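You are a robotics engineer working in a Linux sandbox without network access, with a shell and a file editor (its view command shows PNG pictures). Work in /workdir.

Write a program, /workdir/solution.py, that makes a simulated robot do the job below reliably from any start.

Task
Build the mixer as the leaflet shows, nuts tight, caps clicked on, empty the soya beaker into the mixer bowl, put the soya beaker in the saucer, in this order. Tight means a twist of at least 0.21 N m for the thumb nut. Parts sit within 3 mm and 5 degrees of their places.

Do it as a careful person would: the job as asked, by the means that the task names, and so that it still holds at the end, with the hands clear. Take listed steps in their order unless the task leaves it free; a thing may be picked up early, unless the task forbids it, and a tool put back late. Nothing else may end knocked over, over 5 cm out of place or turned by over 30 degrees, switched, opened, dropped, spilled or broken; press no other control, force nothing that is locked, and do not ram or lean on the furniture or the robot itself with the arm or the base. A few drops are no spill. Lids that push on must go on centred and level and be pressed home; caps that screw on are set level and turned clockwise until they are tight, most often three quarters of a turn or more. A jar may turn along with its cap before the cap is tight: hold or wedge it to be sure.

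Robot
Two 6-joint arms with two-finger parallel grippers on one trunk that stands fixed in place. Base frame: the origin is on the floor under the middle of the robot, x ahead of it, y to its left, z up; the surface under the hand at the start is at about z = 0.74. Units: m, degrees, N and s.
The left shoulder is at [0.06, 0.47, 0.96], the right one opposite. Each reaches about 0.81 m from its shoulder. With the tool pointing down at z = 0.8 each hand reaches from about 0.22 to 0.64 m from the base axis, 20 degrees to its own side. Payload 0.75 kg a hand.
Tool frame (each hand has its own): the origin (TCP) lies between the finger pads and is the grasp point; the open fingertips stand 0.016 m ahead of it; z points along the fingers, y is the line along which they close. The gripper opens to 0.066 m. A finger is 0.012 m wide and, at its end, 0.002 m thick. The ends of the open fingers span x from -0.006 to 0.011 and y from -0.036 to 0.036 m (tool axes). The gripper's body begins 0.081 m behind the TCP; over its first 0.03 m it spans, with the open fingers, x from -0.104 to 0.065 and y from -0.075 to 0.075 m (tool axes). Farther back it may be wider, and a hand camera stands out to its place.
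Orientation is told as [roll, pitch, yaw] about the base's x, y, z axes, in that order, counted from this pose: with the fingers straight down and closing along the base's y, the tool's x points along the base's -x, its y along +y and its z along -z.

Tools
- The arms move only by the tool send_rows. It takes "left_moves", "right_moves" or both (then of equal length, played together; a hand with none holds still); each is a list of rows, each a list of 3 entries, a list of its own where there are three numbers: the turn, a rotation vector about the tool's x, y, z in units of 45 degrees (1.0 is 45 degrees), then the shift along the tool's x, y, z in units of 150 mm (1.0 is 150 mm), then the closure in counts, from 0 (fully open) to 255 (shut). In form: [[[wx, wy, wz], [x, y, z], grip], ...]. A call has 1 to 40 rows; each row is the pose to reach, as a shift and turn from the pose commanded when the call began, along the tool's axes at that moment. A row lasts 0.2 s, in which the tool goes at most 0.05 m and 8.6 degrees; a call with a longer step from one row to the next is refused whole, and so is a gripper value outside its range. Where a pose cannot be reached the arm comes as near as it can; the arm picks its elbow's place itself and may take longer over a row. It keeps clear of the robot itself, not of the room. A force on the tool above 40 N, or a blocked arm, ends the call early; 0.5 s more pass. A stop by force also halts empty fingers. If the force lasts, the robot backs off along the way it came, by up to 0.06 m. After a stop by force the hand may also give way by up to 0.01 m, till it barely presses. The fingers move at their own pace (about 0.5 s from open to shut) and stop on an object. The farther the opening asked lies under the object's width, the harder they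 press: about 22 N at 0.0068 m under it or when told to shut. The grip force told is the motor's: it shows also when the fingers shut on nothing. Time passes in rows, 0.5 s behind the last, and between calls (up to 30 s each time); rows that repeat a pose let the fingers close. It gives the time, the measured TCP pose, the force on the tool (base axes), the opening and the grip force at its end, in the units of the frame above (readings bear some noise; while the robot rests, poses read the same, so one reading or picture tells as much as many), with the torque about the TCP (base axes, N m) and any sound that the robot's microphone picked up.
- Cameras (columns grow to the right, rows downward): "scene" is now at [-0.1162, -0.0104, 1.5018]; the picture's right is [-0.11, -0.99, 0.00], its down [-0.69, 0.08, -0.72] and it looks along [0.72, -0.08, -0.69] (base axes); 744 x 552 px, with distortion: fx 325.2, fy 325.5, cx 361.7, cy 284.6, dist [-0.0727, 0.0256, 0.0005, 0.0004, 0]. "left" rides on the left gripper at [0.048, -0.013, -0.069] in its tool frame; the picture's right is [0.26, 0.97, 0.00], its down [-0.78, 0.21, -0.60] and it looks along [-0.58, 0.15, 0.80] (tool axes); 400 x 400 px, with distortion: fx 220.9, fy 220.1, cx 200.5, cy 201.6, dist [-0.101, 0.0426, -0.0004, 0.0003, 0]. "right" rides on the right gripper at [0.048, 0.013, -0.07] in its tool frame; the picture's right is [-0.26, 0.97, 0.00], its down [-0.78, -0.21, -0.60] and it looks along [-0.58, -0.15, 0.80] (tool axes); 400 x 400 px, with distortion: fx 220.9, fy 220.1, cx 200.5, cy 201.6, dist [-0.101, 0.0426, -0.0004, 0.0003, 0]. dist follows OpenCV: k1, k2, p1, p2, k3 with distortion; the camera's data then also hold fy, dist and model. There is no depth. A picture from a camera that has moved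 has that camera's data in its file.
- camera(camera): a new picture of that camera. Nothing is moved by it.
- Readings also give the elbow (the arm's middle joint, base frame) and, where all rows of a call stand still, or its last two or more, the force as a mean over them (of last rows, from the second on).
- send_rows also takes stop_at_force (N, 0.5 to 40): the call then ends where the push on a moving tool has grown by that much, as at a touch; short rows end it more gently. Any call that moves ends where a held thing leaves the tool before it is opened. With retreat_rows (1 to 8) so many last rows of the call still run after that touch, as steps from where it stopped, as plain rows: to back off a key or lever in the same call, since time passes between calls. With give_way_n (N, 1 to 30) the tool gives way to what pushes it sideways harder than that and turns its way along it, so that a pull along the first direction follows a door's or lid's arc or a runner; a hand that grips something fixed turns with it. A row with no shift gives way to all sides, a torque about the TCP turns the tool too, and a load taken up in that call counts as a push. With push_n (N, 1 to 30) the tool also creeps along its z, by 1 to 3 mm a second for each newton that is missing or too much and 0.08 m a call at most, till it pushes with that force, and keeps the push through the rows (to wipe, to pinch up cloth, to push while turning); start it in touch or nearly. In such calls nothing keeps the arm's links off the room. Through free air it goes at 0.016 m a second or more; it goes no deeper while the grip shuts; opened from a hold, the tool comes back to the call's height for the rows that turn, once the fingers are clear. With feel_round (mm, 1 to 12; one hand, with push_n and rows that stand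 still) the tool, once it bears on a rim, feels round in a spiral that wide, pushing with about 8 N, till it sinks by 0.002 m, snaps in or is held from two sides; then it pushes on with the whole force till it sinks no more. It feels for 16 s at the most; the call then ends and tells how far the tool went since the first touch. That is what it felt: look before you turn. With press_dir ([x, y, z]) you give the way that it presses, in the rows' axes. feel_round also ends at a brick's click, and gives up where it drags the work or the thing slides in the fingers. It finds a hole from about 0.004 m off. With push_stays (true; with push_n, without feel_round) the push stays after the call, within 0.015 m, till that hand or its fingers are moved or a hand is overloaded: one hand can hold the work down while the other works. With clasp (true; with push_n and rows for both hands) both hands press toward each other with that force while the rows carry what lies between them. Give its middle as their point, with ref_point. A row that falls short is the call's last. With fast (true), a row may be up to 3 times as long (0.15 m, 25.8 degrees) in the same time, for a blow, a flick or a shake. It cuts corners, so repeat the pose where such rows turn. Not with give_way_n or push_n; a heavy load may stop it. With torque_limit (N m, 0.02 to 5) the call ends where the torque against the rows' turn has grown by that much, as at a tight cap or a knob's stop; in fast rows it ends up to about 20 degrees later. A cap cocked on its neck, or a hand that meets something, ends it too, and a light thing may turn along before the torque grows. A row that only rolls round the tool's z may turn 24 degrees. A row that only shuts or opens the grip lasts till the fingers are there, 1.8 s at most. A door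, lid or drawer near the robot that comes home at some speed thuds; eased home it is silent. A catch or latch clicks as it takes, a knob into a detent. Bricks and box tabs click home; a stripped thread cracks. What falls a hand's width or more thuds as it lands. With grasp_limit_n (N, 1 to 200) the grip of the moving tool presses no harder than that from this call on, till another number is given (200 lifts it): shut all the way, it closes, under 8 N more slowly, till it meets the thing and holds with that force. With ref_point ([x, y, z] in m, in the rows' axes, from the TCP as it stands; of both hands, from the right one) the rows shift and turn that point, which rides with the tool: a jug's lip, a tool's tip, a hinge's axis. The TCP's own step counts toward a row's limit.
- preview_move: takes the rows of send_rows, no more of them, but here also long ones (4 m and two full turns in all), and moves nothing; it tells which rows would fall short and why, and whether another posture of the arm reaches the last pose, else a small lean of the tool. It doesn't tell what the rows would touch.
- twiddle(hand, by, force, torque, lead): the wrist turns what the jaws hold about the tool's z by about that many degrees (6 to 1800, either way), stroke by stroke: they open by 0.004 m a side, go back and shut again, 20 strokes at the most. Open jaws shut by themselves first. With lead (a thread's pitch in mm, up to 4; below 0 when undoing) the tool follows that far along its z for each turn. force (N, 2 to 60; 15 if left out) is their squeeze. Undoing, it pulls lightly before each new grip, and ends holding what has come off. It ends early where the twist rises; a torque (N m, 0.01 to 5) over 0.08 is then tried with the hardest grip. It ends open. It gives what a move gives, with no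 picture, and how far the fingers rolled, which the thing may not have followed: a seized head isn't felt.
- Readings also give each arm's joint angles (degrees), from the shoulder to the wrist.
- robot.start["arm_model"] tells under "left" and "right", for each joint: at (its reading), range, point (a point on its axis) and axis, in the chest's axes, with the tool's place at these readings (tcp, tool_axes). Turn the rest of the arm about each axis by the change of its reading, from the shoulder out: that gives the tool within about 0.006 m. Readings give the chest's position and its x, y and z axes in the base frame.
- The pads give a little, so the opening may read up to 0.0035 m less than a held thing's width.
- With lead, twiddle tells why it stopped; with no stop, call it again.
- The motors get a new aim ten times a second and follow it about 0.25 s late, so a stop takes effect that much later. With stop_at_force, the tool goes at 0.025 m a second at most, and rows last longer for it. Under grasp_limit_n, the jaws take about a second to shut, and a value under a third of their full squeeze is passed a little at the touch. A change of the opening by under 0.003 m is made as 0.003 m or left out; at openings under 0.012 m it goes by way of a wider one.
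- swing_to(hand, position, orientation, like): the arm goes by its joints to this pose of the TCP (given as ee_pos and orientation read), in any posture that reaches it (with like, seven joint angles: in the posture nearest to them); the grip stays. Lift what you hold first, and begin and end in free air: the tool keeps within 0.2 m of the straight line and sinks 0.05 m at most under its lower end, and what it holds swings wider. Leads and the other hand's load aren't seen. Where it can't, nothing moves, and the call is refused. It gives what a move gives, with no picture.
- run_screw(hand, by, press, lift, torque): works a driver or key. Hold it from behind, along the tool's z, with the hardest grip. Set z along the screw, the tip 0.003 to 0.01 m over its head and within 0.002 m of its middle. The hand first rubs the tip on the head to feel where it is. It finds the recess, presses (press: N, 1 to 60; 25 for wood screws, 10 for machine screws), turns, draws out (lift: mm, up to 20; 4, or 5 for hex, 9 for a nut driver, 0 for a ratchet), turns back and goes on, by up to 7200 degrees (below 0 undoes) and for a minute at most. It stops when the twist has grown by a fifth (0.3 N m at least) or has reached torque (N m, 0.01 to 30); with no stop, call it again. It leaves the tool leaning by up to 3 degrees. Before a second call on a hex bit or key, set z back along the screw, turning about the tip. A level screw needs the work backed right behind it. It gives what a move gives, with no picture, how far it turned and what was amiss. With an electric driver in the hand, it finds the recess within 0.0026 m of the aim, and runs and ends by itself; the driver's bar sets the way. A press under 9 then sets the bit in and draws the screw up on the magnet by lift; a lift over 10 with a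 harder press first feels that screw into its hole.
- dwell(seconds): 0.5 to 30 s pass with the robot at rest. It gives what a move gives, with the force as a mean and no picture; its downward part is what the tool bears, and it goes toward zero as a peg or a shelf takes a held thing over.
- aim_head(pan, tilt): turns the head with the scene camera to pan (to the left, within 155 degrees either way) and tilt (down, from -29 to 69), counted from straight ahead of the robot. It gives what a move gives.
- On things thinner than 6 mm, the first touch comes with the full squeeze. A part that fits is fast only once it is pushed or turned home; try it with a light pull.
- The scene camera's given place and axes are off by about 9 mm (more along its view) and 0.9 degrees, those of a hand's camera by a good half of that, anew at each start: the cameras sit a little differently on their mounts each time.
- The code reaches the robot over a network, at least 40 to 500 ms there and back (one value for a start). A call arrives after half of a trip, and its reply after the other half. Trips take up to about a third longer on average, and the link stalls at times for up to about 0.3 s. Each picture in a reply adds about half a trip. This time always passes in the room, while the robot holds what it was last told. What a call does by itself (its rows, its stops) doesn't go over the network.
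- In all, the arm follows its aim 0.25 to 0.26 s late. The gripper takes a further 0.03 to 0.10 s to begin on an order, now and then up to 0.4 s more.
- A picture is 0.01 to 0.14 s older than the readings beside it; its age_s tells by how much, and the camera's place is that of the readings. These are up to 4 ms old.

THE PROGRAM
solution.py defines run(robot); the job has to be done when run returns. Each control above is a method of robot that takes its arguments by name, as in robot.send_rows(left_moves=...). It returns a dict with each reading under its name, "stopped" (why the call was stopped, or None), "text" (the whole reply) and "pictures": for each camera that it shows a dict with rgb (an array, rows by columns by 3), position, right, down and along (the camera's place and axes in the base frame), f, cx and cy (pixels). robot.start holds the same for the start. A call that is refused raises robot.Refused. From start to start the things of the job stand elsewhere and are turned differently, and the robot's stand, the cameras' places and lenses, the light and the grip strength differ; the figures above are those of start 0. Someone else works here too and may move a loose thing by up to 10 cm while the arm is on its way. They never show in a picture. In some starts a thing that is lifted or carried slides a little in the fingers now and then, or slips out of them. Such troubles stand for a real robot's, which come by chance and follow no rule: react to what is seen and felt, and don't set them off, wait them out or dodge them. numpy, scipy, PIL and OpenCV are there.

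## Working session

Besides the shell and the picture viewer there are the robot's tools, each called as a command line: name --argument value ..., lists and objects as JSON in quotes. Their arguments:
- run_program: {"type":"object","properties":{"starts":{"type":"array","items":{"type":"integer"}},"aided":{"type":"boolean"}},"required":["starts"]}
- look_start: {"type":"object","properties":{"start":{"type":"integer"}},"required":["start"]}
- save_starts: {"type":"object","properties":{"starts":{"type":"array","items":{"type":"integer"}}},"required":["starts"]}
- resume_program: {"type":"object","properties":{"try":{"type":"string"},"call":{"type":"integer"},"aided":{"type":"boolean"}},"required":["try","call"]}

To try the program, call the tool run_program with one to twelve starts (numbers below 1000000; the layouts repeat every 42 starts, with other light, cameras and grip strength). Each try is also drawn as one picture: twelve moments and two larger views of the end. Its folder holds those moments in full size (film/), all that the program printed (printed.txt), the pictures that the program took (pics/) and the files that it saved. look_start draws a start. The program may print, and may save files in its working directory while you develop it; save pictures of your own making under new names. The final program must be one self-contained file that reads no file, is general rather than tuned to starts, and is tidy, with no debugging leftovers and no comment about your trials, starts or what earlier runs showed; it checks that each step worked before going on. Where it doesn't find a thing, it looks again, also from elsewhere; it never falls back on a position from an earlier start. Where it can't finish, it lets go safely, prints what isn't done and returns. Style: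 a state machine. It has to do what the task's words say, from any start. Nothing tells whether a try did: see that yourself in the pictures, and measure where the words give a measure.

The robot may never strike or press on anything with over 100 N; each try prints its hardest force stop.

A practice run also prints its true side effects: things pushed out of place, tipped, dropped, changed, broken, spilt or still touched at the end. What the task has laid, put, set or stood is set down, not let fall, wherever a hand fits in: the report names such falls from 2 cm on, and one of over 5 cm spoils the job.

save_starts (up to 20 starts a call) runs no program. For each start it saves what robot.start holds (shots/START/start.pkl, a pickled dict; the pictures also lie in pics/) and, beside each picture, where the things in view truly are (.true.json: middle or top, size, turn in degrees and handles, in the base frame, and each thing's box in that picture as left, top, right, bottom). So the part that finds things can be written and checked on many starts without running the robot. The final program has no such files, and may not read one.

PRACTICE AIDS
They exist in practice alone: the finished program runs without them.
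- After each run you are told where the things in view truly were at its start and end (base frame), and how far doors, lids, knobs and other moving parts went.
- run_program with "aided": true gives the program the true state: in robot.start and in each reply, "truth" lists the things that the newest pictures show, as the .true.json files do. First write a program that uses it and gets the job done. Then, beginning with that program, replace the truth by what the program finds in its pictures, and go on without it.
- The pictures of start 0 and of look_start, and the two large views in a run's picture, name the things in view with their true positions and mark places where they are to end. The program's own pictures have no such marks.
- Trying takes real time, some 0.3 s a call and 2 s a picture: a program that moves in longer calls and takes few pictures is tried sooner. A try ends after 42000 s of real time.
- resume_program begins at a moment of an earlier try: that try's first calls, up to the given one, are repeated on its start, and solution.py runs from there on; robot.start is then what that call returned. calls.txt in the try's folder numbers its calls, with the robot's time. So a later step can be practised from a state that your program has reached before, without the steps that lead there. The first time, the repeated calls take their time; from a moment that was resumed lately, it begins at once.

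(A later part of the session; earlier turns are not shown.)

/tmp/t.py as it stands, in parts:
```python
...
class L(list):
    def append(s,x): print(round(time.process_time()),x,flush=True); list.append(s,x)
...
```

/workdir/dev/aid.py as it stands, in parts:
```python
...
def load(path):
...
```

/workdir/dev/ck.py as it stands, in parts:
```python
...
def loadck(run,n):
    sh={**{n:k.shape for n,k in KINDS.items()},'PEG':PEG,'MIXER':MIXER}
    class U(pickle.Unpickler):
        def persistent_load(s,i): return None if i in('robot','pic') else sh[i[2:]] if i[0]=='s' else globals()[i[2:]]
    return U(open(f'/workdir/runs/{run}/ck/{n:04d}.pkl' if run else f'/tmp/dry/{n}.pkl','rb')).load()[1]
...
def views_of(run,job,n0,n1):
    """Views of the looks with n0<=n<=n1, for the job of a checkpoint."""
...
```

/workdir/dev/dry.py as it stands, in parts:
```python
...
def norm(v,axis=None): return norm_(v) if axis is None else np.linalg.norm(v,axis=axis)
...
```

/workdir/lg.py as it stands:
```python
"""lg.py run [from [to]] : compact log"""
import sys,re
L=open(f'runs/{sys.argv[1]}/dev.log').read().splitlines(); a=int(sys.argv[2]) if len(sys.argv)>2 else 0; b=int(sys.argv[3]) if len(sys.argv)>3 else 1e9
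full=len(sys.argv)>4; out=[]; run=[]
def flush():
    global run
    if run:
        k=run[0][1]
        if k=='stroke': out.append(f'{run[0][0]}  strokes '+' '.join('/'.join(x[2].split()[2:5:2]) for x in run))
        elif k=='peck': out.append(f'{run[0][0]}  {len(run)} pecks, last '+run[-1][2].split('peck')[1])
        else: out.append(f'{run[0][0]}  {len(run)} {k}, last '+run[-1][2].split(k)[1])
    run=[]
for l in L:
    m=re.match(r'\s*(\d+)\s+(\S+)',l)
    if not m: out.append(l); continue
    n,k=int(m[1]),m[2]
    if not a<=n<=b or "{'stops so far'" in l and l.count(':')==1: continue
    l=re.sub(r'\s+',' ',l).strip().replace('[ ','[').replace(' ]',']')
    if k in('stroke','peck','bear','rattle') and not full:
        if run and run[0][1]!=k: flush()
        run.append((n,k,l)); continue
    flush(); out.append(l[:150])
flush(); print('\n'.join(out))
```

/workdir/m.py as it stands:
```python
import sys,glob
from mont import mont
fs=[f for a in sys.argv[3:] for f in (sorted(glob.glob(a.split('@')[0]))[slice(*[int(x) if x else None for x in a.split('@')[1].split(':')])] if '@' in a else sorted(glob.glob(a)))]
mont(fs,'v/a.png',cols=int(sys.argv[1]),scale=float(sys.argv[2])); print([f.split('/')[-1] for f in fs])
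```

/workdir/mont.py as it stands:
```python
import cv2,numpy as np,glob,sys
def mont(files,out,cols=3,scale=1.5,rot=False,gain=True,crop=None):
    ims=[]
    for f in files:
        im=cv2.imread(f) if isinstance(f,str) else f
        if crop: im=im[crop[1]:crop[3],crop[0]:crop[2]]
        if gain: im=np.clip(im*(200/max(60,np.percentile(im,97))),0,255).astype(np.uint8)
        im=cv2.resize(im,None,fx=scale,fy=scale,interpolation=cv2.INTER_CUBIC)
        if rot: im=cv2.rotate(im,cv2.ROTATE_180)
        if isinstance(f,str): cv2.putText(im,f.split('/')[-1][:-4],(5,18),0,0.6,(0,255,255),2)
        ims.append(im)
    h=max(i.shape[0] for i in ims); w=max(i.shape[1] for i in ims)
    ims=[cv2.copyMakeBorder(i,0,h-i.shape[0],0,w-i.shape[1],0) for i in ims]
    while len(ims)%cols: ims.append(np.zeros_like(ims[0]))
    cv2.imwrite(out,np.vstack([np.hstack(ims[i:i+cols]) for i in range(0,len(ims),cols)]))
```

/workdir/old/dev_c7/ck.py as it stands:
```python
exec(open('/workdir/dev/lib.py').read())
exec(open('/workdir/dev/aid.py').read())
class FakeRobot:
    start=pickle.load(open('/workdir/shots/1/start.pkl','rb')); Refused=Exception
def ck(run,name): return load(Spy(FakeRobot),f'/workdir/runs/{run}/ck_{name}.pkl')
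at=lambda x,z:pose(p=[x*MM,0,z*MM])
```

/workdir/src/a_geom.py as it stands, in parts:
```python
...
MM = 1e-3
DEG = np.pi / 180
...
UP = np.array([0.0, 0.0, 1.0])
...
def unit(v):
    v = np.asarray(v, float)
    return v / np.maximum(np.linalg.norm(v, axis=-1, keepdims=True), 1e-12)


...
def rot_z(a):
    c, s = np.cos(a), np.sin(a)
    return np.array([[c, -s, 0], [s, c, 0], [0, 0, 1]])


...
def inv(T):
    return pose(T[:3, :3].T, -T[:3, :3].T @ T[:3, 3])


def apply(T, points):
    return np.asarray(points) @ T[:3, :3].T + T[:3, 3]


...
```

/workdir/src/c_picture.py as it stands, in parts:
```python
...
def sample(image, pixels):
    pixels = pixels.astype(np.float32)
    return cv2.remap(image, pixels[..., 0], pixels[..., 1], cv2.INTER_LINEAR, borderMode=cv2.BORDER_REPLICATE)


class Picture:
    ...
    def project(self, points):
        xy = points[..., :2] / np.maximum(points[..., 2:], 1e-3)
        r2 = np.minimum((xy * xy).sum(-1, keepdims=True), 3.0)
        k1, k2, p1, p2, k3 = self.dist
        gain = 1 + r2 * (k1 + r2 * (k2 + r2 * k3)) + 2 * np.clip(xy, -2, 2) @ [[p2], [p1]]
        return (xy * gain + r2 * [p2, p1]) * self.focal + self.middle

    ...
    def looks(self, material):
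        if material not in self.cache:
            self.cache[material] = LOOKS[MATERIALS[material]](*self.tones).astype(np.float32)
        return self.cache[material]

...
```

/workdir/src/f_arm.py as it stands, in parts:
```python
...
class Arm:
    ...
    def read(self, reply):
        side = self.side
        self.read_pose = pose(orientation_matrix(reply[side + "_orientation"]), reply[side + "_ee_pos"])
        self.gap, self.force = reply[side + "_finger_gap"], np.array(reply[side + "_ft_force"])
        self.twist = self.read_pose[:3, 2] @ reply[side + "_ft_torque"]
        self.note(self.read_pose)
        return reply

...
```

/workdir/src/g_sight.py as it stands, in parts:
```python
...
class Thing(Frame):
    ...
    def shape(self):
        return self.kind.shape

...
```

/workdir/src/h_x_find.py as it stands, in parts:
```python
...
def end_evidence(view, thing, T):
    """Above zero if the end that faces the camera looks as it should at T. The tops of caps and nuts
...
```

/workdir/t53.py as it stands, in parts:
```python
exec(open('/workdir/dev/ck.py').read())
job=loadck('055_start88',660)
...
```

```bash
cd /workdir && python lg.py 061_start88 868 1047 full | cut -c1-200; S=2 python tr.py 061_start88 895 1047 "shaft cap:paddle" | cut -c1-200; grep -n "\] \* (" src/*.py
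```

```text
868 == fetch (fit the shaft cap) t 1888
873 make_out shaft cap True 1.29 axis [-0. -0. -10.]
873 pick shaft cap right cost 3.7 lean 38 w 18 [394.7 -442.6 748.1] -> [479.9 -521.2 751.7]
885 gap 16.8 in hand [-1.6 -0.1 3.9] turn [0.4 -1.3 -0.3]
895 == fetch (fit the shaft cap) t 1956
900 make_out shaft cap True 1.05 axis [5.1 8.6 -0.]
900 pick shaft cap right cost 2.0 lean 30 w 18 [477. -521. 748.9] -> [425.4 -130.8 882.3]
913 gap 16.4 in hand [-1.8 0.3 1.1] turn [0. 0.8 0.]
913 == fit (fit the shaft cap) t 1995
925 peck off [0. 0.] at [3.1 -0.5 8.8]
930 peck off [0. 0.] at [0.5 -0.1 8.8]
934 peck off [1.4 0.] at [1.3 -0.7 8.7]
939 peck off [-1.4 0.] at [-1. 1.5 8.5]
942 peck off [0.7 1.2] at [0.7 1.1 8.3]
948 peck off [-0.7 -1.2] at [-1. 0.4 8.3]
951 peck off [-0.7 1.2] at [0.2 2.1 8.4]
955 peck off [0.7 -1.2] at [-0.2 -1.1 8.2]
958 peck off [0. 0.] at [0.5 0.6 8.4]
964 peck off [2.2 1.2] at [2. -1.2 8.5]
969 peck off [-2.4 0.6] at [-1.2 3.2 8.5]
973 peck off [1.3 -2.2] at [-1.4 -1.8 8.9]
978 peck off [0.6 2.4] at [2.2 1.3 8.7]
983 peck off [-2.2 -1.2] at [-1.6 0.9 8.6]
986 peck off [2.4 -0.6] at [0.7 -2.2 8.5]
993 peck off [-1.3 2.2] at [1.5 3. 8.8]
997 peck off [-0.6 -2.4] at [-2.8 -0.6 8.9]
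1002 peck off [3.4 0.] at [3.5 -2.4 8.4]
1005 peck off [-1.1 3.2] at [2.7 3.8 8.4]
1010 peck off [-2.8 -2.] at [-2.8 1.5 7.8]
1013 peck off [2.8 -2.] at [0.5 -2.8 7.7]
1020 peck off [1.1 3.2] at [5.5 1.1 8.9]
1024 peck off [-3.4 0.] at [-2.6 2.3 8.5]
1029 peck off [1.1 -3.2] at [-1. -2.6 8.3]
1033 peck off [2.8 2.] at [3.7 0.2 8.1]
1038 peck off [-2.8 2.] at [-0.6 4.3 7.9]
1042 peck off [-1.1 -3.2] at [-3.3 -0.8 8.]
1044 SETBACK the shaft cap does not find its way in fit
1044 == recover (fit the shaft cap) t 2262
1047 Traceback (most recent call last):
  File "solution.py", line 3257, in run
    try: state=state()
               ~~~~~^^
  File "solution.py", line 3032, in recover
    self.unload(hand)
    ~~~~~~~~~~~^^^^^^
  File "solution.py", line 3136, in unload
    put_aside(hand)
    ~~~~~~~~~^^^^^^
  File "solution.py", line 2157, in put_aside
    rests = [taken] + [rot_between(taken[:, 2], UP) @ taken] * (abs(taken[2, 2]) < 0.5)
                      ~~~~~~~~~~~~~~~~~~~~~~~~~~~~~~~~~~~~~~~^~~~~~~~~~~~~~~~~~~~~~~~~~
TypeError: can't multiply sequence by non-int of type 'numpy.bool'

1047 stand [425.6 -130.5 -36.7] t 2266 setbacks 5
895 | shaft cap [49.1 -391.8 -77.7] tilt[-29.7 -49.0] yaw149 T[54.0 -389.0 -76.0] t90 y-30 S
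900 SSB
907 | shaft cap [50.7 -389.9 -78.1] tilt[29.4 49.2] yaw-31 T[54.0 -389.0 -76.0] t90 y-30 BS
915 | shaft cap* [4.1 -23.6 96.7] tilt[0.6 -0.5] yaw25 T[5.0 -23.0 99.0] t180 y27 CBCSPS
919 | shaft cap* [-0.7 1.1 81.5] tilt[-0.8 -0.2] yaw24 T[-1.0 2.0 83.0] t179 y26 CBCBPS
936 | shaft cap* [0.9 1.8 74.7] tilt[0.3 0.5] yaw25 T[0.0 2.0 77.0] t179 y27 CBCBPS
953 | shaft cap* [-2.1 2.6 76.0] tilt[0.1 -0.5] yaw24 T[-2.0 3.0 78.0] t180 y26 CBCBPS
971 | shaft cap* [-3.6 2.4 75.9] tilt[0.2 -0.8] yaw24 T[-4.0 3.0 78.0] t180 y27 CBCBPS
988 | shaft cap* [1.7 -0.1 74.8] tilt[0.7 0.7] yaw24 T[2.0 -1.0 77.0] t178 y27 CBCBPS
1007 | shaft cap* [-2.5 6.8 75.9] tilt[0.4 -0.4] yaw25 T[-2.0 6.0 79.0] t178 y28 CBCBPS
1026 | shaft cap* [-3.7 0.1 78.1] tilt[-0.5 0.8] yaw24 T[-4.0 1.0 80.0] t177 y28 CBCSPS
1044 | shaft cap* [-1.9 -1.3 74.4] tilt[0.7 0.7] yaw24 T[-2.0 -2.0 76.0] t178 y28 CBCSPS
src/b_shape.py:141:        points = E[:, :3] + E[:, 13:14] * (np.where(crease[:, None], unit(middle), out) - inset)
src/h_x_find.py:124:    level = T[:3, 2] * ([0, 0, 1] if abs(T[2, 2]) > 0.6 else [1, 1, 0]) if thing.kind.topples else UP
src/i_hand.py:132:                    return [self.readings_for(T)] + legs[0] * (1 + bool(back)) + legs[1]
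src/j_carry.py:280:    rests = [taken] + [rot_between(taken[:, 2], UP) @ taken] * (abs(taken[2, 2]) < 0.5)
src/z_job.py:91:                     ["empty the beaker"] * (not self.emptied) + ["put the beaker in the saucer"] * (not self.beaker_placed))
src/z_job.py:177:                    self.world.blocked += [thing] * (thing.middle[0] > 0.5 and self.stagings[self.stand] < 8)
```

```bash
cd /workdir && cat src/d_parts.py; ls runs/061_start88/look | tail -32 | tr '\n' ' '
```

```text
# ---------------------------------------------------------------------------
# The shapes of the hand and of the things of the job (millimetres)
# ---------------------------------------------------------------------------

POST_X, POST_TOP, PLATE_TOP, CRANK_PIN_X, HUB_WALL = 125, 137, 12, 70, 11.6
QUARTERS = [rot_z(k * np.pi / 2) for k in range(4)]


def add_fingers(shape, gap_mm):
    """Both fingers in the tool frame; only the edges near the tips are exact."""
    tip = [(9.0, 0, 16), (-0.9, 0, 16), (9.0, 1.7, 16), (-0.9, 1.7, 16)]
    waist = [(16.8, 4.9, -30), (-17.2, 4.5, -30), (18.1, 22.1, -30), (-13, 22.1, -30)]
    knuckle = [(x, y, z) for x, z in ((17.5, -34), (23, -39), (25, -47), (23, -56), (16, -66), (-8, -40))
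               for y in (0.1 * (16 - z), 42)]
    root = [(x, y, z) for x, z in ((16, -28), (-16.5, -28), (-28, -56), (-28, -85), (16, -85))
            for y in (0.1 * (16 - z), 21)]
    for side in (1, -1):
        for points, material in ((tip + waist, "black"), (knuckle, None), (root, None)):
            shape.hull([(x, side * (y + gap_mm / 2), z) for x, y, z in points], material)
    return shape


def finger_shape(gap):
    return add_fingers(Shape(0.5), gap / MM).finish()


@functools.cache
def hand_shape(gap_mm):
    """The fingers, and with some margin the camera, the gripper's body and the wrist."""
    shape = add_fingers(Shape(8.0), gap_mm)
    shape.box((30, 72), (-40, 40), (-110, -60), None)
    shape.box((-108, 70), (-80, 80), (-135, -76), None)
    shape.box((-55, 55), (-55, 55), (-240, -130), None)
    return shape.finish()


def stand_shape():
    shape = Shape(1.5).box((-145, 145), (-75, 75), (2.2, 12.5), "green", bevel=2.0)
    ring = [(62.7, 11.5), (62.7, 17.5), (58, 17.5), (53.5, 12.5), (0, 12.5)]
    shape.turned(ring, "green", creases=(1, 2, 3), solid=False)
    for x in (-POST_X, POST_X):
        shape.disc(3.9, PLATE_TOP, POST_TOP, "steel", chamfer=(1, 2), x=x)
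    return shape.finish()


def bowl_shape():
    wall = [(0, 0), (55.5, 0), (69, 18), (77.7, 36), (83.2, 54), (88, 72.5), (0, 72.5)]
    shape = Shape(1.5).turned(wall, "steel", creases=(5,), hollow=True).hole(86.4, 72.5, "steel")
    shape.turned([(66, 16), (58.5, 6), (0, 6)], "steel", creases=(1,), solid=False)
    return shape.turned([(3.6, 6), (3.6, 16), (2.6, 20), (0, 20)], "steel", solid=False).finish()


def paddle_shape():
    shape = Shape(0.8).disc(11, 0, 30.5, "white", chamfer=(1, 1))
    blade = np.array([(x, y, z) for y in (-1.45, 1.45) for x, z in ((5, 1), (49, 1), (57, 23.7), (5, 23.7))])
    for R in QUARTERS:
        shape.hull(blade @ R.T, "white")
    shape.disc(6, 30, 106, "steel", chamfer=(1, 1))
    shape.box((-4.1, 4.1), (-4.1, 4.1), (105.5, 122), "steel", creases=True)
    return shape.disc(3.3, 121.5, 133, "steel", chamfer=(1, 2)).finish()


def sleeve_shape():
    return Shape(1.0).disc(9.8, 0, 95, "black").hole(4.4, 95, "black").hole(4.4, 0, "black", -1).finish()


def bridge_shape():
    shape = Shape(1.0).box((-POST_X, POST_X), (-14, 14), (0, 10), "green")
    shape.disc(20.9, 0, 10, "green").hole(10.6, 10, "green")
    for x in (-POST_X, POST_X):
        shape.disc(14, 0, 10, "green", x=x).hole(4.5, 10, "green", x=x)
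    return shape.finish()


def bush_shape():
    shape = Shape(0.7).disc(9.9, 0, 10.5, "white", bevel=1.0).disc(15, 10, 20, "white", bevel=0.7, creases=(2,))
    return shape.hole(6.4, 20, "white").hole(6.4, 0, "white", -1).finish()


def nut_shape():
    shape = Shape(0.7).disc(13.7, 3.5, 14, "brass", bevel=1.0).disc(7.7, 0, 4, "brass", bevel=0.5, creases=(1,))
    return shape.hole(4.1, 14, "brass").hole(4.1, 0, "brass", -1).finish()


def crank_shape():
    shape = Shape(0.8).box((-12, 12), (-12, 12), (0, 12), "steel", creases=True, bevel=0.3)
    shape.box((11, 79), (-7.8, 7.8), (0, 11.7), "steel", creases=True, bevel=1.0)
    shape.disc(3.7, 11.5, 34, "steel", chamfer=(1, 2.5), x=CRANK_PIN_X)
    return shape.square_hole(4.5, 12, "steel").finish()


def cap_shape(radius, height, material):
    return Shape(0.6).disc(radius, 0, height, material, chamfer=(2, 2)).hole(3.4, 0, material, -1).finish()


def beaker_shape():
    return Shape(1.0).turned([(0, 0), (23.7, 0), (27.9, 85), (0, 85)], "orange", creases=(2,), hollow=True).finish()


def saucer_shape():
    a = np.linspace(0, np.pi / 2, 5)
    corner = np.vstack([np.column_stack([23.4 + r * np.cos(a), 23.4 + r * np.sin(a), z + 0 * a])
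                        for r, z in ((21.3, 0), (24, 11.5))])
    return Shape(1.0).hull(np.vstack([corner @ R.T for R in QUARTERS]), "blue").finish()


def board_shape():
    return Shape(1.5).box((-105, 105), (-55, 55), (0.5, 8), "wood").finish()


def leaflet_shape():
    wedge = [(x, y, z) for x, z in ((-90, 0), (100, 0), (45, 266)) for y in (-200, 200)]
    return Shape(3.0).hull(wedge, "white").finish()


# ---------------------------------------------------------------------------
# What is known of each kind of thing
# ---------------------------------------------------------------------------

# A place to pinch: the point and the closing line on the thing, the width there, how far ahead of the
# TCP the point is to lie, the leans of the tool about the closing line, and whether it will do only for
# shifting the thing about the table.
Pinch = namedtuple("Pinch", "point closing width depth leans rough", defaults=[False])
ALL_ROUND = range(0, 360, 15)
ANY_LEAN = (0, -15, 15, -30, 30, -38, 38, -45, 45, -53, 53)
ACROSS = (90, 270)


def pinches(point, width, depth, headings=ALL_ROUND, leans=ANY_LEAN, rough=False):
    return [Pinch(np.array(point) * MM, rot_z(h * DEG)[:, 0], width * MM, depth * MM, leans, rough) for h in headings]


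def low_pinches(x, z, width, headings=ALL_ROUND):
    """For a flat thing: a leaning tool takes it higher up, to keep the fingertips off the table."""
    return pinches((x, 0, z), width, 19 - z, headings, ANY_LEAN[:3]) + pinches((x, 0, 9), width, 12, headings, ANY_LEAN[3:])


def end_pinches(length, depth):
    """By the two ends, for a short thing that lies on its side."""
    return [Pinch(UP * length / 2 * MM, UP * side, length * MM, depth * MM, ANY_LEAN, True) for side in (1, -1)]


def rim_pinches():
    """One finger inside the bowl's slanting wall and one outside."""
    return [Pinch(R @ [83 * MM, 0, 57 * MM], R @ unit([18.5, 0, -5]) * side, 2 * MM, 6 * MM, (0, -20, 20, -35, 35))
            for R in (rot_z(h * DEG) for h in ALL_ROUND) for side in (1, -1)]


class Kind:
    """period: the turn about its z after which it looks the same (0 if it is round)."""

    def __init__(self, shape, material, period, pinches=(), topples=False, vessel=False):
        self.shape, self.material, self.period = shape, material, period * DEG
        self.pinches, self.topples, self.vessel = pinches, topples, vessel

    def alike(self, T):
        """The poses in which it looks the same as at T."""
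        return [T @ pose(rot_z(a)) for a in np.arange(0, 2 * np.pi - 0.01, self.period or 15 * DEG)]


KINDS = {
    "stand": Kind(stand_shape(), "green", 180),
    "board": Kind(board_shape(), "wood", 180),
    "saucer": Kind(saucer_shape(), "blue", 90),
    "beaker": Kind(beaker_shape(), "orange", 0, pinches((0, 0, 70), 54.5, 4, leans=ANY_LEAN + (-61, 61, -68, 68)), vessel=True),
    "bridge": Kind(bridge_shape(), "green", 180,
                   pinches((0, 0, 5), 42, 13, ACROSS + (75, 105, 255, 285, 62, 118, 242, 298), (0, -12, 12, -24, 24)) +
                   [pinch for y in (-15, 15) for pinch in pinches((0, y, 5), HUB_WALL, 13, ACROSS, ANY_LEAN[:5], True)]),
    "leaflet": Kind(leaflet_shape(), "white", 360),
    "bowl": Kind(bowl_shape(), "steel", 0, rim_pinches(), vessel=True),
    "sleeve": Kind(sleeve_shape(), "black", 0, pinches((0, 0, 78), 19.6, 2) + pinches((0, 0, 62), 19.6, 2) +
                   pinches((0, 0, 62), 19.6, 11, ACROSS), True),
    "nut": Kind(nut_shape(), "brass", 0, low_pinches(0, 9, 27.5) + end_pinches(14, 10) +
                pinches((0, 0, 5.5), 27.5, 12, rough=True), True),
    "crank cap": Kind(cap_shape(10.6, 38, "red"), "red", 0, pinches((0, 0, 24), 21.2, 10) + end_pinches(38, 11), True),
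    "shaft cap": Kind(cap_shape(9, 16, "black"), "black", 0, pinches((0, 0, 9), 18, 11) + end_pinches(16, 11) +
                      pinches((0, 0, 7), 18, 12, rough=True), True),
    "paddle": Kind(paddle_shape(), "white", 90, pinches((0, 0, 96), 12, 2)),
    "crank": Kind(crank_shape(), "steel", 360,
                  low_pinches(0, 7, 24, ACROSS) + low_pinches(24, 7, 15.6, ACROSS) +
                  pinches((CRANK_PIN_X, 0, 23), 7.4, 9, rough=True)),
    "bush": Kind(bush_shape(), "white", 0, pinches((0, 0, 15.5), 30, 12) + end_pinches(20, 10) +
                 pinches((0, 0, 12), 30, 13, rough=True), True),
}
FOREARM = Shape(8.0).box((-38, 38), (-45, 45), (-300, 30), "black").finish()
PEG = Shape().disc(4.5, 0, 20, "wood").finish()
BARE_POST = Shape().disc(4, 0, POST_TOP, "steel").finish()
MIXER = (Shape().box((-145, 145), (-75, 75), (0, 13), "green").disc(88, 13, 87, "steel")
         .box((-139, 139), (-15, 15), (13, 137), "green").box((-82, 82), (-15, 15), (137, 180), "steel").finish())
0871.jpg 0873.jpg 0873m.jpg 0876.jpg 0879.jpg 0885.jpg 0887.jpg 0895.jpg 0898.jpg 0900.jpg 0900m.jpg 0904.jpg 0907.jpg 0913.jpg 0915.jpg 0917.jpg 0919.jpg 0927.jpg 0936.jpg 0944.jpg 0953.jpg 0960.jpg 0971.jpg 0980.jpg 0988.jpg 0999.jpg 1007.jpg 1015.jpg 1026.jpg 1035.jpg 1044.jpg 1047.jpg 
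```

```bash
cd /workdir && S=1 python tr.py 061_start88 868 920 "shaft cap" | cut -c1-200; cd runs/061_start88/look && python ../../../m.py 3 0.6 0871.jpg 0873m.jpg 0887.jpg 0898.jpg 0900m.jpg 0913.jpg; cd /workdir; ls v/a.png; cat src/h_x_find.py
```

```text
868 | shaft cap [-29.9 -311.4 -61.7] tilt[-0.0 0.0] yaw0 T[-27.0 -310.0 -60.0] t180 y29 SNCC
871 B
873 B
876 | shaft cap [-30.5 -311.5 -62.2] tilt[-0.0 -0.0] yaw179 T[-27.0 -310.0 -60.0] t180 y29 BBS
879 | shaft cap [-30.3 -311.5 -62.3] tilt[-0.0 -0.0] yaw179 T[-27.0 -310.0 -60.0] t180 y29 BBS
885 | shaft cap* [-30.6 -307.8 -30.8] tilt[-0.1 1.2] yaw180 T[-28.0 -312.0 -26.0] t179 y29 BS
887 | shaft cap* [59.2 -391.6 -22.1] tilt[-27.6 -48.3] yaw150 T[64.0 -388.0 -16.0] t102 y-23 S
895 | shaft cap [49.2 -390.9 -61.2] tilt[-29.7 -49.0] yaw149 T[54.0 -388.0 -59.0] t90 y-30 S
898 B
900 SSB
904 | shaft cap [50.9 -389.0 -61.5] tilt[29.3 49.2] yaw-31 T[54.0 -388.0 -59.0] t90 y-30 BS
907 | shaft cap [50.8 -389.0 -61.5] tilt[29.4 49.2] yaw-31 T[54.0 -388.0 -59.0] t90 y-30 BS
913 | shaft cap* [47.4 -389.9 -26.2] tilt[29.9 48.9] yaw-31 T[52.0 -389.0 -24.0] t90 y-31 BS
915 | shaft cap* [3.8 -22.5 114.9] tilt[0.6 -0.5] yaw25 T[5.0 -22.0 116.0] t180 y27 CBCSPS
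917 | shaft cap* [0.0 1.5 116.3] tilt[-0.2 -0.4] yaw24 T[1.0 2.0 117.0] t179 y26 CBCBPS
919 | shaft cap* [-1.2 2.2 99.3] tilt[-0.8 -0.2] yaw24 T[-1.0 3.0 100.0] t179 y26 CBCBPS
['0871.jpg', '0873m.jpg', '0887.jpg', '0898.jpg', '0900m.jpg', '0913.jpg']
v/a.png
# ---------------------------------------------------------------------------
# Finding things in a set of views
# ---------------------------------------------------------------------------

PALE = ("white", "steel")
ON_ITS_SIDE, UPSIDE_DOWN = rot_y(np.pi / 2), rot_y(np.pi)


def mosaic(views, height, measure):
    """The mean over the views, on a level plane, of an image that measure makes with a mask of its valid pixels."""
    points = np.dstack([CELLS, np.full(CELLS.shape[:2], height)])
    total, count = 0.0, 0.3
    for view in views:
        pixels, shown = view.pixels_of(points)
        image, valid = (sample(x.astype(np.float32), pixels) for x in measure(view))
        total, count = total + shown * valid * image, count + shown * valid
    return total / count


def explained(view, world, material):
    """The pixels that known things account for. Other materials may still show on the flat supports."""
    mask, back = np.zeros((view.height, view.width), bool), inv(view.pose)
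    for thing in world.things:
        if thing.known:
            T = back @ thing.pose
            drawn, inside = view.silhouettes.get(thing, (None, None))
            if drawn is None or np.abs(drawn - T).max() > 0.003:
                inside = view.silhouette(thing.shape, T, 2.5 * MM)
                view.silhouettes[thing] = T, inside
            if thing.name in world.SUPPORTS and material != thing.kind.material:
                inside = inside & ~cv2.erode(inside.astype(np.uint8), np.ones((9, 9))).astype(bool)
            mask |= inside
    return mask


def measure_table(world, views):
    """Finds the table's front and right edges as long straight lines with a plain surface beside them."""
    lines = mosaic(views, TABLE_Z, lambda view: (view.busy, ~explained(view, world, "white")))
    for axis, places, along in ((0, np.arange(0.15, 0.35, 0.002), np.arange(-0.55, 0.4, 0.01)),
                                (1, np.arange(-0.76, -0.54, 0.002), np.arange(0.32, 0.7, 0.005))):
        best = 0.0
        for slant in np.arange(-3, 3.1, 0.5) * DEG:
            across = places[:, None] + (along - along.mean()) * slant
            points = np.dstack(np.broadcast_arrays(across, along)[::1 - 2 * axis])
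            strength = read_map(lines, points).mean(1)
            drop = strength[:-10] / (np.convolve(strength, np.ones(7) / 7, "valid")[4:] + 0.1)
            if drop.max() > best:
                best, world.table[0, axis] = drop.max(), across[drop.argmax()].max()
    world.wall = world.table[0, 1] - 0.033


def hints(thing, views, most):
    """Places where the views show the thing's colour, or for a pale thing any edges, that nothing accounts for."""
    kind, world = thing.kind, thing.world

    def measure(view):
        image = view.busy if kind.material in PALE else view.looks(MATERIALS.index(kind.material))
        valid = ~explained(view, world, kind.material)
        return image * valid, 0.3 + 0.7 * valid

    size = np.hypot(*np.ptp(kind.shape.corners, axis=0)[:2]) / 2
    height = np.median(kind.shape.cloud[:, 2]) + TABLE_Z
    evidence = mosaic(views, height, measure) * world.on_table(CELLS, 4 * MM)
    evidence = blur(evidence.astype(np.float32), 0.45 * size / CELL)
    for _ in range(most):
        peak = np.unravel_index(evidence.argmax(), evidence.shape)
        if evidence[peak] < 0.025:
            return
        yield CELLS[peak]
        evidence[np.linalg.norm(CELLS - CELLS[peak], axis=2) < max(0.9 * size, 0.018)] = 0


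def best_views(thing, views):
    """The views that show the thing, those that show it largest and most complete first."""
    points = apply(thing.pose, thing.shape.cloud[::5])
    sizes = []
    for view in views:
        shown, back = view.pixels_of(points)[1], inv(view.pose)
        for shape, T, _ in blockers_for(thing, view.pose):
            shown[shown] = ~shape.hides(inv(T)[:3, 3], apply(inv(T) @ back, points[shown]), -2 * MM)
        sizes.append(shown.mean() ** 2 * (shown.mean() > 0.1) / norm(apply(back, thing.middle)))
    return [views[k] for k in np.argsort(sizes)[::-1] if sizes[k] > 0]


def trial_fit(view, thing, T, covariance):
    """Fits the thing near T without telling the filter. Returns the fit, and the pose on its support."""
    thing.reset(thing.estimator, T, covariance)
    seen_at, A = relative(thing, view)
    spread = thing.estimator.spread(A)
    fit = Fit(view, thing.shape, seen_at, spread, blockers_for(thing, view.pose))
    share = covariance @ A[:, thing.index].T @ np.linalg.inv(spread)
    return fit, nudged(T, share @ pose_gap(fit.pose, seen_at))


def merit(fit, kind):
    """How well a fit bears the thing out: by its edges, and by its colour unless it is pale."""
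    return fit.support * (1 if kind.material in PALE else 0.5 + 0.5 * soft(fit.likeness, 0.1, 0.6))


def borne_out(thing, T, views):
    """The mean merit of a pose in the views, where a single view counts for less, and the pose made better."""
    total, weight, reach = 0.0, 2.0, 3 + 0.02 * thing.shape.radius / MM
    for view in views:
        fit, fitted = trial_fit(view, thing, T, variances([reach, reach, 0.2], [0.05, 0.05, 4]))
        total, weight = total + merit(fit, thing.kind) * np.sqrt(fit.length), weight + np.sqrt(fit.length)
        T = fitted if fit.support > 0.6 else T
    return total / weight, T


def turns_to_try(thing):
    """The ways it may rest, each with the doubt in its heading."""
    kind = thing.kind
    headings = (-15, 0, 15) if thing.name == "leaflet" else range(0, round(kind.period / DEG) or 1, 30)
    turns = [(rot_z(yaw * DEG), 14 if kind.period else 0.05) for yaw in headings]
    return turns + [(rot_z(yaw * DEG) @ ON_ITS_SIDE, 14) for yaw in range(0, 180, 30) if kind.topples]


def at_rest(thing, R, xy):
    return resting_pose(thing.shape, R, xy, thing.world.floor_at(xy))


def settled(thing, T):
    """The pose in which a thing comes to rest from T: on an end or on its side, whichever is nearer."""
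    level = T[:3, 2] * ([0, 0, 1] if abs(T[2, 2]) > 0.6 else [1, 1, 0]) if thing.kind.topples else UP
    return at_rest(thing, rot_between(T[:3, 2], level) @ T[:3, :3], apply(T, thing.shape.centre)[:2])


def find(thing, views, enough=0.55, most=8):
    """Looks for a thing all over the views, and tells the filter where it is. True if it is found."""
    kind, shape, estimator = thing.kind, thing.shape, thing.estimator
    last, reach = thing.pose, 3 + 0.2 * shape.radius / MM
    thing.known, best = False, (0.0, None)
    for xy in hints(thing, views, most):
        thing.reset(estimator, at_rest(thing, np.eye(3), xy), np.zeros((6, 6)))
        showing, tried = best_views(thing, views)[:4], []
        for view, (R, yaw) in itertools.product(showing[:2], turns_to_try(thing)):
            fit, T = trial_fit(view, thing, at_rest(thing, R, xy), variances([reach, reach, 0.2], [0.05, 0.05, yaw]))
            tried.append((merit(fit, kind), at_rest(thing, T[:3, :3], apply(T, shape.centre)[:2])))
        for _, T in sorted(tried, key=first, reverse=True)[:3]:
            best = max(best, borne_out(thing, T, showing), key=first)
        if best[0] > (0.62 if shape.radius > 0.1 else 0.72):
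            break
    thing.merit, thing.examined = best[0], False
    thing.reset(estimator, best[1] if best[0] > enough else last, variances([reach / 2, reach / 2, 0.2], [0.05, 0.05, 5]))
    if best[0] > enough:
        thing.known = thing.name == "leaflet" or any([observe(view, thing) for view in best_views(thing, views)])
    return thing.known


def end_evidence(view, thing, T):
    """Above zero if the end that faces the camera looks as it should at T. The tops of caps and nuts
    are plain; underneath, a cap has a dark hole and a nut the edges of a collar."""
    radii = {"nut": (7, 8, 9), "crank cap": (1.2, 5.8), "shaft cap": (1.2, 5.8)}.get(thing.name)
    if not radii:
        return 0.0
    rings = np.multiply.outer(radii, [rot_z(a * DEG)[:, 0] * MM for a in range(0, 360, 30)])
    toward = unit(apply(inv(T), [0, 0, 0]) - thing.shape.centre)[2]
    pixels = view.project(apply(T, rings + UP * thing.shape.corners[:, 2].max() * (toward > 0)))
    if thing.name == "nut":
        underside = soft(sample(view.busy.astype(np.float32), pixels).mean(), 0.2, 0.4)
    else:
        underside = soft(np.divide(*np.median(sample(view.level, pixels).sum(2), axis=1)), 0.9, 0.65)
    return soft(abs(toward), 0.25, 0.45) * view.shows(pixels).all() * (1 - 2 * underside) * np.sign(toward)


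def make_out(thing, views):
    """Decides from close views which way up a thing is and whether it leans. False if it isn't there."""
    kind, shape, start, middle = thing.kind, thing.shape, thing.pose, thing.middle
    leans = [np.eye(3)] + [rot_exp(rot_z(a * DEG)[:, 0] * 25 * DEG) for a in range(0, 360, 60)]
    tried = []
    for lean, flip in itertools.product(leans, (np.eye(3), UPSIDE_DOWN)):
        R, score = lean @ start[:3, :3] @ flip, 0.0
        T = pose(R, middle - R @ shape.centre)
        for view, doubt in zip(views * 2, (12, 6, 3, 3)):
            fit, T = trial_fit(view, thing, T, variances([doubt / 4, doubt / 4, 1.5], doubt))
            if doubt == 3:
                score += (merit(fit, kind) + 0.3 * end_evidence(view, thing, fit.pose)) / 2
        tried.append((score - 0.04 * soft(leaning(T), 5 * DEG, 12 * DEG), T))
    score, T = max(tried, key=first)
    if thing.name == "sleeve" and T[2, 2] < 0:
        T = T @ pose(UPSIDE_DOWN, 2 * shape.centre)
    doubt = variances([2, 2, 1.5], 3)
    if leaning(T) < 7 * DEG:
        T, doubt = settled(thing, T), variances([2, 2, 0.2], [0.05, 0.05, 4])
    thing.reset(thing.estimator, T, doubt)
    thing.merit = score
    thing.known = thing.examined = score > 0.55 and any([observe(view, thing) for view in views])
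    return thing.known


def leaning(T):
    """How far a round thing is from standing on an end or lying on its side."""
    return abs(wrap(angle_between(T[:3, 2], UP), np.pi / 2))
```

View /workdir/v/a.png

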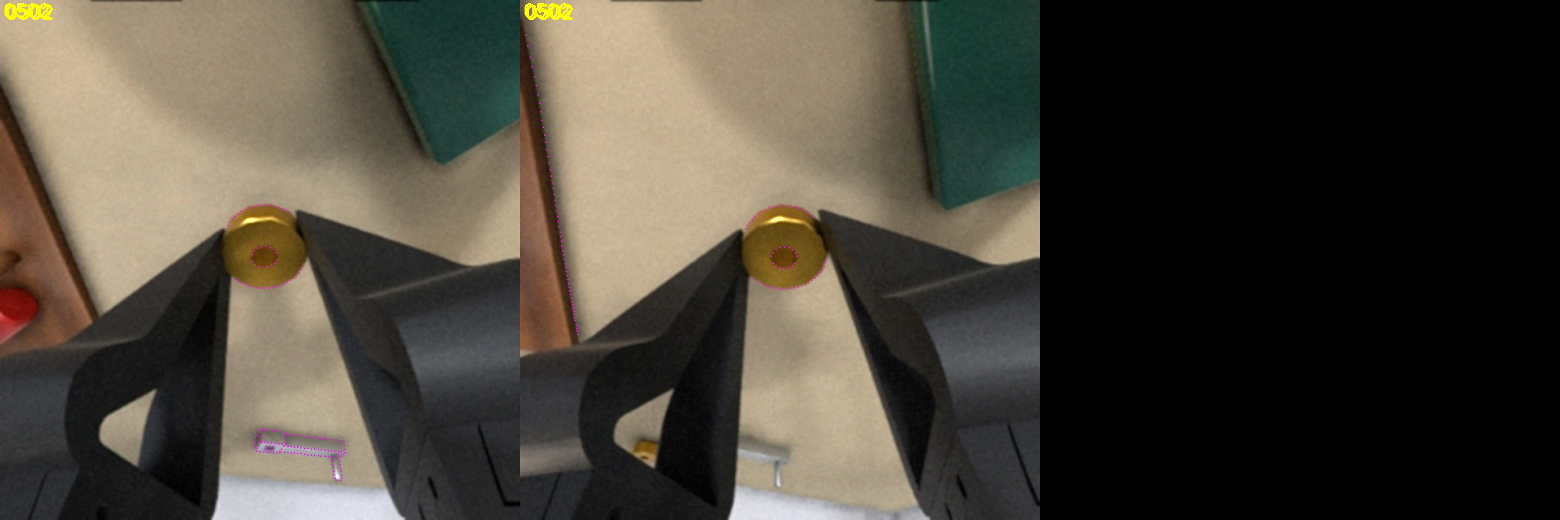

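```bash
cd /workdir && cat m.py; L=runs/061_start88/look; python m.py 3 0.65 $L/0871.jpg $L/0873m.jpg $L/0887.jpg $L/0898.jpg $L/0900m.jpg $L/0913.jpg; cat dev/ck.py
```

```text
import sys,glob
from mont import mont
fs=[f for a in sys.argv[3:] for f in (sorted(glob.glob(a.split('@')[0]))[slice(*[int(x) if x else None for x in a.split('@')[1].split(':')])] if '@' in a else sorted(glob.glob(a)))]
mont(fs,'v/a.png',cols=int(sys.argv[1]),scale=float(sys.argv[2])); print([f.split('/')[-1] for f in fs])
['0871.jpg', '0873m.jpg', '0887.jpg', '0898.jpg', '0900m.jpg', '0913.jpg']
exec(open('/workdir/dev/lib.py').read())
def loadck(run,n):
    sh={**{n:k.shape for n,k in KINDS.items()},'PEG':PEG,'MIXER':MIXER}
    class U(pickle.Unpickler):
        def persistent_load(s,i): return None if i in('robot','pic') else sh[i[2:]] if i[0]=='s' else globals()[i[2:]]
    return U(open(f'/workdir/runs/{run}/ck/{n:04d}.pkl' if run else f'/tmp/dry/{n}.pkl','rb')).load()[1]
import json,glob
def views_of(run,job,n0,n1):
    """Views of the looks with n0<=n<=n1, for the job of a checkpoint."""
    L=pickle.load(open(f'/workdir/runs/{run}/looks.pkl','rb')); keys={l['key']:l for l in L if n0<=l['n']<=n1}; out=[]
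    files=sorted(glob.glob(f'/workdir/runs/{run}/pics/*.png'),key=lambda f:int(f.split('/')[-1].split('_')[0]))
    for f in files:
        rgb=cv2.imread(f)[:,:,::-1].copy(); l=keys.pop(int(blur(rgb.astype(np.float32),0.6).astype(np.int64).sum()),None)
        if l:
            d=json.load(open(f[:-3]+'json')); d['rgb']=rgb; h=job.left if l['side']=='left' else job.right
            h.gap=l['gap']; h.q=None; v=View(h.camera,d); v.balance(l['tc']); v.n=l['n']; out.append(v)
        if not keys: break
    return out
```

View /workdir/v/a.png

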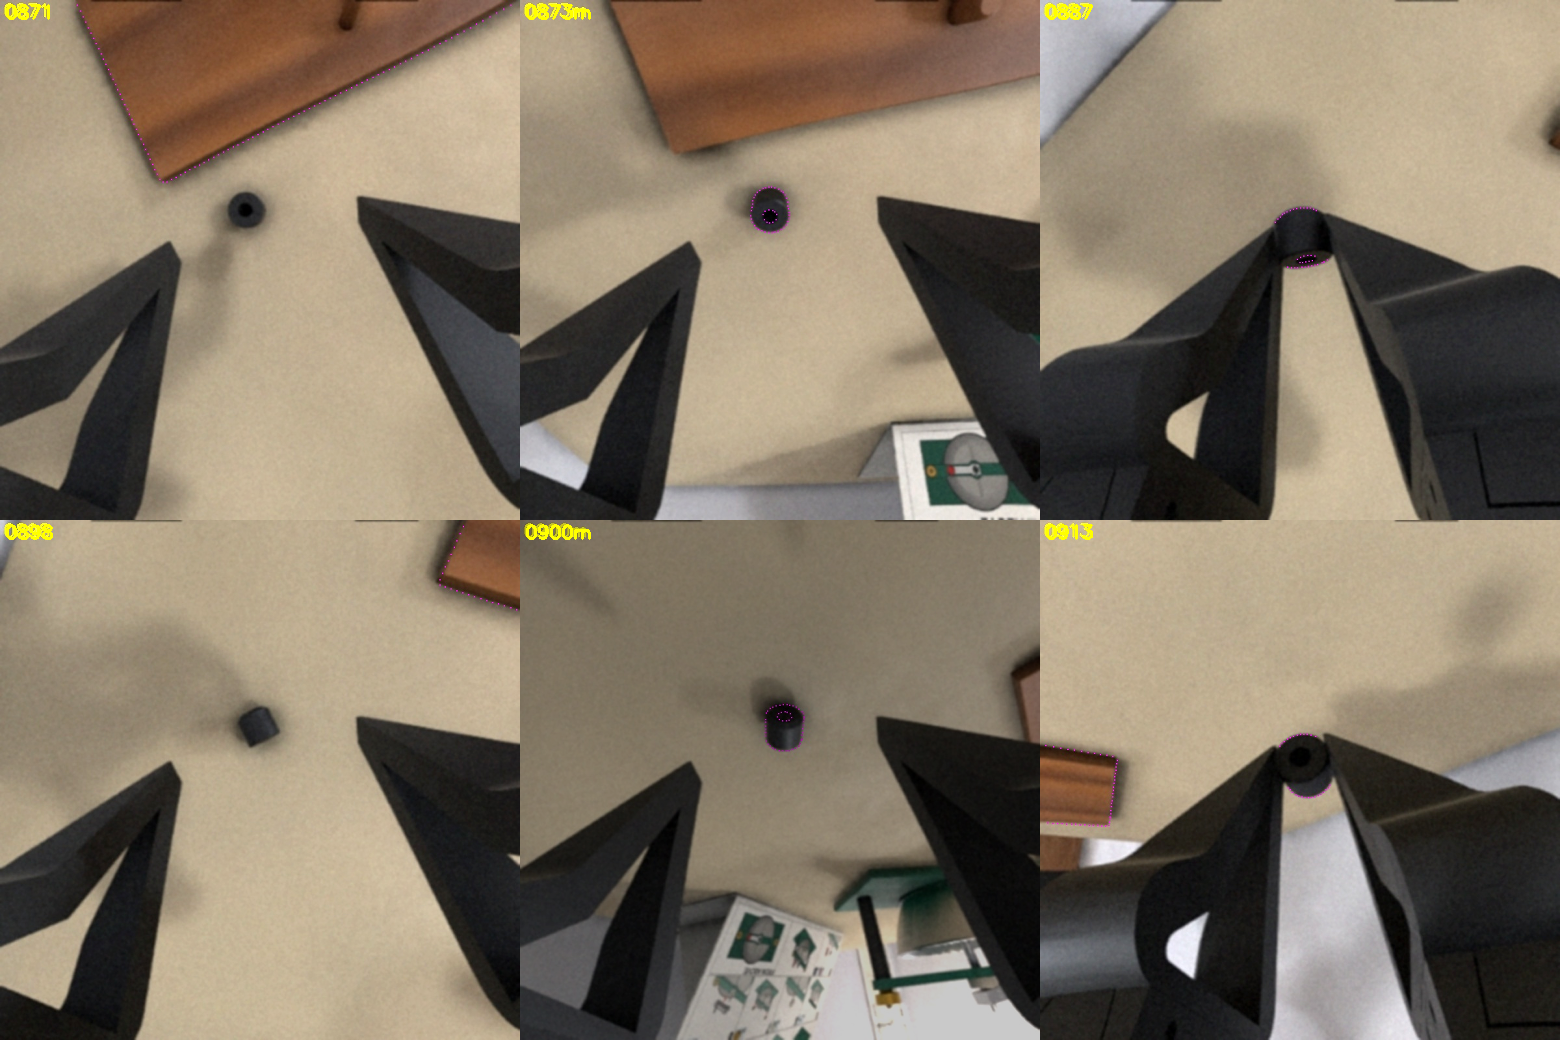

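```bash
cd /workdir && cat src/g_sight.py | sed -n 60,200p; cat > t54.py <<'E'
exec(open('/workdir/dev/ck.py').read())
import sys
run,ck,n0,n1,name=sys.argv[1],*map(int,sys.argv[2:5]),sys.argv[5]
job=loadck(run,ck); L={l['n']:l for l in pickle.load(open(f'runs/{run}/looks.pkl','rb'))}
thing=job.world[name]; ims=[]
last=None
for v in views_of(run,job,n0,n1):
    l=L[v.n]; est=[e for e in l['est'] if e[0]==name]
    if not est:
        nxt=min(n for n in L if n>v.n and any(e[0]==name for e in L[n]['est'])); est=[e for e in L[nxt]['est'] if e[0]==name]
    T=inv(l['cam'])@est[0][1]
    toward=unit(apply(inv(T),[0,0,0])-thing.shape.centre)[2]
    rings=np.multiply.outer([0.5,1.2,2.2,4.5,5.8,7],[rot_z(a*DEG)[:,0]*MM for a in range(0,360,30)])
    px=v.project(apply(T,rings+UP*thing.shape.corners[:,2].max()*(toward>0)))
    print(v.n,'d %.0f toward %.2f'%(norm(T[:3,3])*1e3,toward),'ev %.2f'%end_evidence(v,thing,T),np.round(np.median(sample(v.level,px).sum(2),axis=1),3))
    c=v.project(apply(T,[thing.shape.centre]))[0].astype(int); r=34
    im=np.clip(np.pad(v.level,((r,r),(r,r),(0,0)))[c[1]:c[1]+2*r,c[0]:c[0]+2*r],0,None)
    if im.shape[:2]!=(2*r,2*r): continue
    im=np.clip(np.sqrt(im/(0.4 if name=='shaft cap' else 1.2))*255,0,255).astype(np.uint8)[:,:,::-1]; im=cv2.resize(np.ascontiguousarray(im),None,fx=4,fy=4,interpolation=cv2.INTER_CUBIC)
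    cv2.putText(im,str(v.n),(3,20),0,.7,(0,0,255),2); ims.append(im)
while len(ims)%5: ims.append(ims[0]*0)
cv2.imwrite('v/a.png',np.vstack([np.hstack(ims[i:i+5]) for i in range(0,len(ims),5)]))
E
python t54.py 061_start88 868 869 936 "shaft cap"
```

```text
        axes = np.kron(np.eye(2), self.given_mount[:3, :3])
        super().__init__(arm.estimator, arm, self.given_mount, axes @ variances([3.5, 3.5, 7.0], 0.4) @ axes.T)
        self.table_colours = []

    @staticmethod
    def fetch(arm):
        return arm.robot.camera(camera=arm.side)["pictures"][arm.side]

    def shoot(self):
        view = View(self, self.fetch(self.parent))
        view.balance(self.table_colour(view))
        return view

    def table_colour(self, view):
        """The commonest colour in the work area, checked against earlier pictures."""
        pixels = view.grid[::3]
        pixels = pixels[in_work_area(view.on_plane(pixels, TABLE_Z)) & view.shows(pixels)]
        logs = np.log(view.rgb[pixels[:, 1], pixels[:, 0]] + 2)
        logs = logs[logs.mean(1) > np.log(35)]
        guess = np.median(self.table_colours or logs, axis=0)
        for _ in range(3):
            alike = logs[(np.abs(np.diff(logs - guess, axis=1)).max(1) < 0.09)]
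            if len(alike) < 300:
                break
            guess = np.median(alike, axis=0)
        else:
            self.table_colours.append(guess)
        return np.exp((guess + np.median(self.table_colours or [guess], axis=0)) / 2)

    def calibrate(self):
        """Fixes the camera's mount by where the fingers show."""
        view = self.shoot()
        view.covered[:] = 0
        T, A = relative(self.parent, self)
        fit = Fit(view, finger_shape(view.gap), T, self.estimator.spread(A) + variances(0.3, 0.05))
        if fit.support > 0.7:
            self.estimator.correct(A, fit.information, fit.pull + fit.information @ pose_gap(fit.pose, T))
        return fit.support > 0.7


class Thing(Frame):
    """A thing of the job. It lies about (its parent is the base), is held, or sits in the mixer."""

    def __init__(self, world, name):
        super().__init__(world.estimator, world.estimator, np.eye(4), np.zeros((6, 6)))
        self.world, self.name = world, name
        self.known, self.examined, self.missed, self.stuck, self.failed = False, False, 0, 0, []
        self.home, self.play = None, None

    @property
    def kind(self):
        return KINDS[self.name]

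    @property
    def shape(self):
        return self.kind.shape

    @property
    def loose(self):
        return self.parent is self.estimator

    @property
    def held(self):
        return isinstance(self.parent, Arm)

    @property
    def middle(self):
        return apply(self.pose, self.shape.centre)

    def reset(self, parent, local, covariance):
        super().reset(parent, local, covariance)
        self.home = None

    def lose(self):
        """It has to be found anew, somewhere on the table."""
        self.attach(self.estimator)
        self.known, self.examined, self.home = False, False, None

    def confine(self):
        """Keeps a part that sits in the mixer within the play of its seat, whatever a picture made of it."""
        if self.home is not None:
            off = np.r_[self.local[:3, 3] - self.home, cross(UP, self.local[:3, 2])]
            self.shift(np.clip(off, -self.play, self.play) - off)

    def slack(self):
        """How it may have shifted unnoticed, in its parent's axes."""
        if self.loose:
            return variances([1.5, 1.5, 0.1], [0.05, 0.05, 1.0])
        if not self.held:
            return variances([0.5, 0.5, 1.0], [0.3, 0.3, 1.0])
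        A = np.eye(6)
        A[:3, 3:] = skew([0, 0, 8 * MM] - self.local[:3, 3])
        slide = np.r_[self.parent.pose[2, :3] * [1, 0, 1], 0, 0, 0] * 1.5 * MM
        return A @ variances([0.5, 0.2, 0.5], [0.6, 1.3, 0.6]) @ A.T + np.outer(slide, slide)


def blockers_for(thing, viewpoint):
    """The other things that may stand in the way of seeing thing, in the camera's frame."""
    back = inv(viewpoint)
    target = apply(back, thing.middle)
    blockers = []
    for other in thing.world.things:
        if other is not thing and other.known:
            T = back @ other.pose
            centre = apply(T, other.shape.centre)
            along = np.clip(centre @ target / (target @ target), 0, 1)
            if norm(centre - along * target) < other.shape.radius + thing.shape.radius:
                blockers.append((other.shape, T, 0.8 * MM))
    return blockers


def observe(picture, thing, wanted=True):
    """Fits a thing in a picture and tells the filter. Returns True, False, or None if it is out of view."""
    estimator = thing.estimator
    T, A = relative(thing, picture)
    slack = A[:, thing.index] @ thing.slack() @ A[:, thing.index].T
    blockers = blockers_for(thing, picture.pose)
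    fit = Fit(picture, thing.shape, T, estimator.spread(A) + slack, blockers)
    if fit.length < 25:
        return None
    for seed in range(1, 5):
        if wanted and fit.support < 0.7:
            wide = Fit(picture, thing.shape, T, estimator.spread(A) + 4 * seed * slack, blockers, seed)
            fit = wide if wide.support > fit.support + 0.08 and wide.length > 0.7 * fit.length else fit
    if fit.support < 0.45 or fit.surprise > 5 + 8 * soft(fit.support, 0.7, 0.9):
        thing.missed += wanted
        return False
    H = fit.information
    pull = fit.pull + H @ pose_gap(fit.pose, T)
    for share in (0.3 if thing.held else 0.002, 1, 4, 12, 40):
        thing.loosen(thing.slack() * share)
        if pull @ np.linalg.pinv(H + H @ estimator.spread(A) @ H, rcond=1e-10) @ pull < 25:
            break
    estimator.correct(A, H, pull)
    for other in thing.world.things:
        other.confine()
    while isinstance(thing, Thing):
        thing.missed, thing = 0, thing.parent
    return True
871 d 144 toward -0.99 ev 1.00 [0.004 0.015 0.049 0.701 0.733 0.726]
873 d 138 toward -0.90 ev 1.00 [0.068 0.064 0.073 0.73  0.784 0.775]
876 d 124 toward -0.52 ev 1.00 [0.016 0.078 0.338 1.78  1.936 1.944]
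879 d 111 toward -0.45 ev 0.99 [0.047 0.101 0.311 1.71  1.851 1.829]
885 d 100 toward -0.39 ev -0.72 [1.638 1.635 1.775 1.342 1.039 0.784]
887 d 98 toward -0.39 ev 0.70 [0.106 0.112 0.175 0.58  0.551 0.605]
895 d 125 toward -0.30 ev 0.27 [0.18  0.214 0.29  0.605 0.647 0.676]
898 d 150 toward 0.09 ev 0.00 [1.862 1.865 1.871 1.937 1.976 2.036]
900 d 137 toward -0.66 ev 1.00 [0.207 0.202 0.26  0.321 0.328 0.426]
904 d 149 toward 0.79 ev -1.00 [0.315 0.177 0.133 0.388 0.469 0.544]
907 d 123 toward 0.84 ev -1.00 [0.045 0.035 0.077 0.314 0.369 0.436]
913 d 107 toward 0.88 ev -0.00 [0.044 0.028 0.044 0.35  0.396 0.382]
915 d 107 toward 0.88 ev -0.00 [0.035 0.049 0.052 1.197 1.256 1.232]
917 d 107 toward 0.88 ev -0.00 [0.087 0.078 0.067 1.148 1.212 1.183]
919 d 107 toward 0.88 ev -0.00 [0.013 0.024 0.066 1.262 1.272 1.291]
927 d 107 toward 0.88 ev -0.00 [0.031 0.031 0.038 1.179 1.26  1.243]
936 d 107 toward 0.88 ev -0.00 [0.066 0.04  0.061 1.252 1.31  1.282]
```

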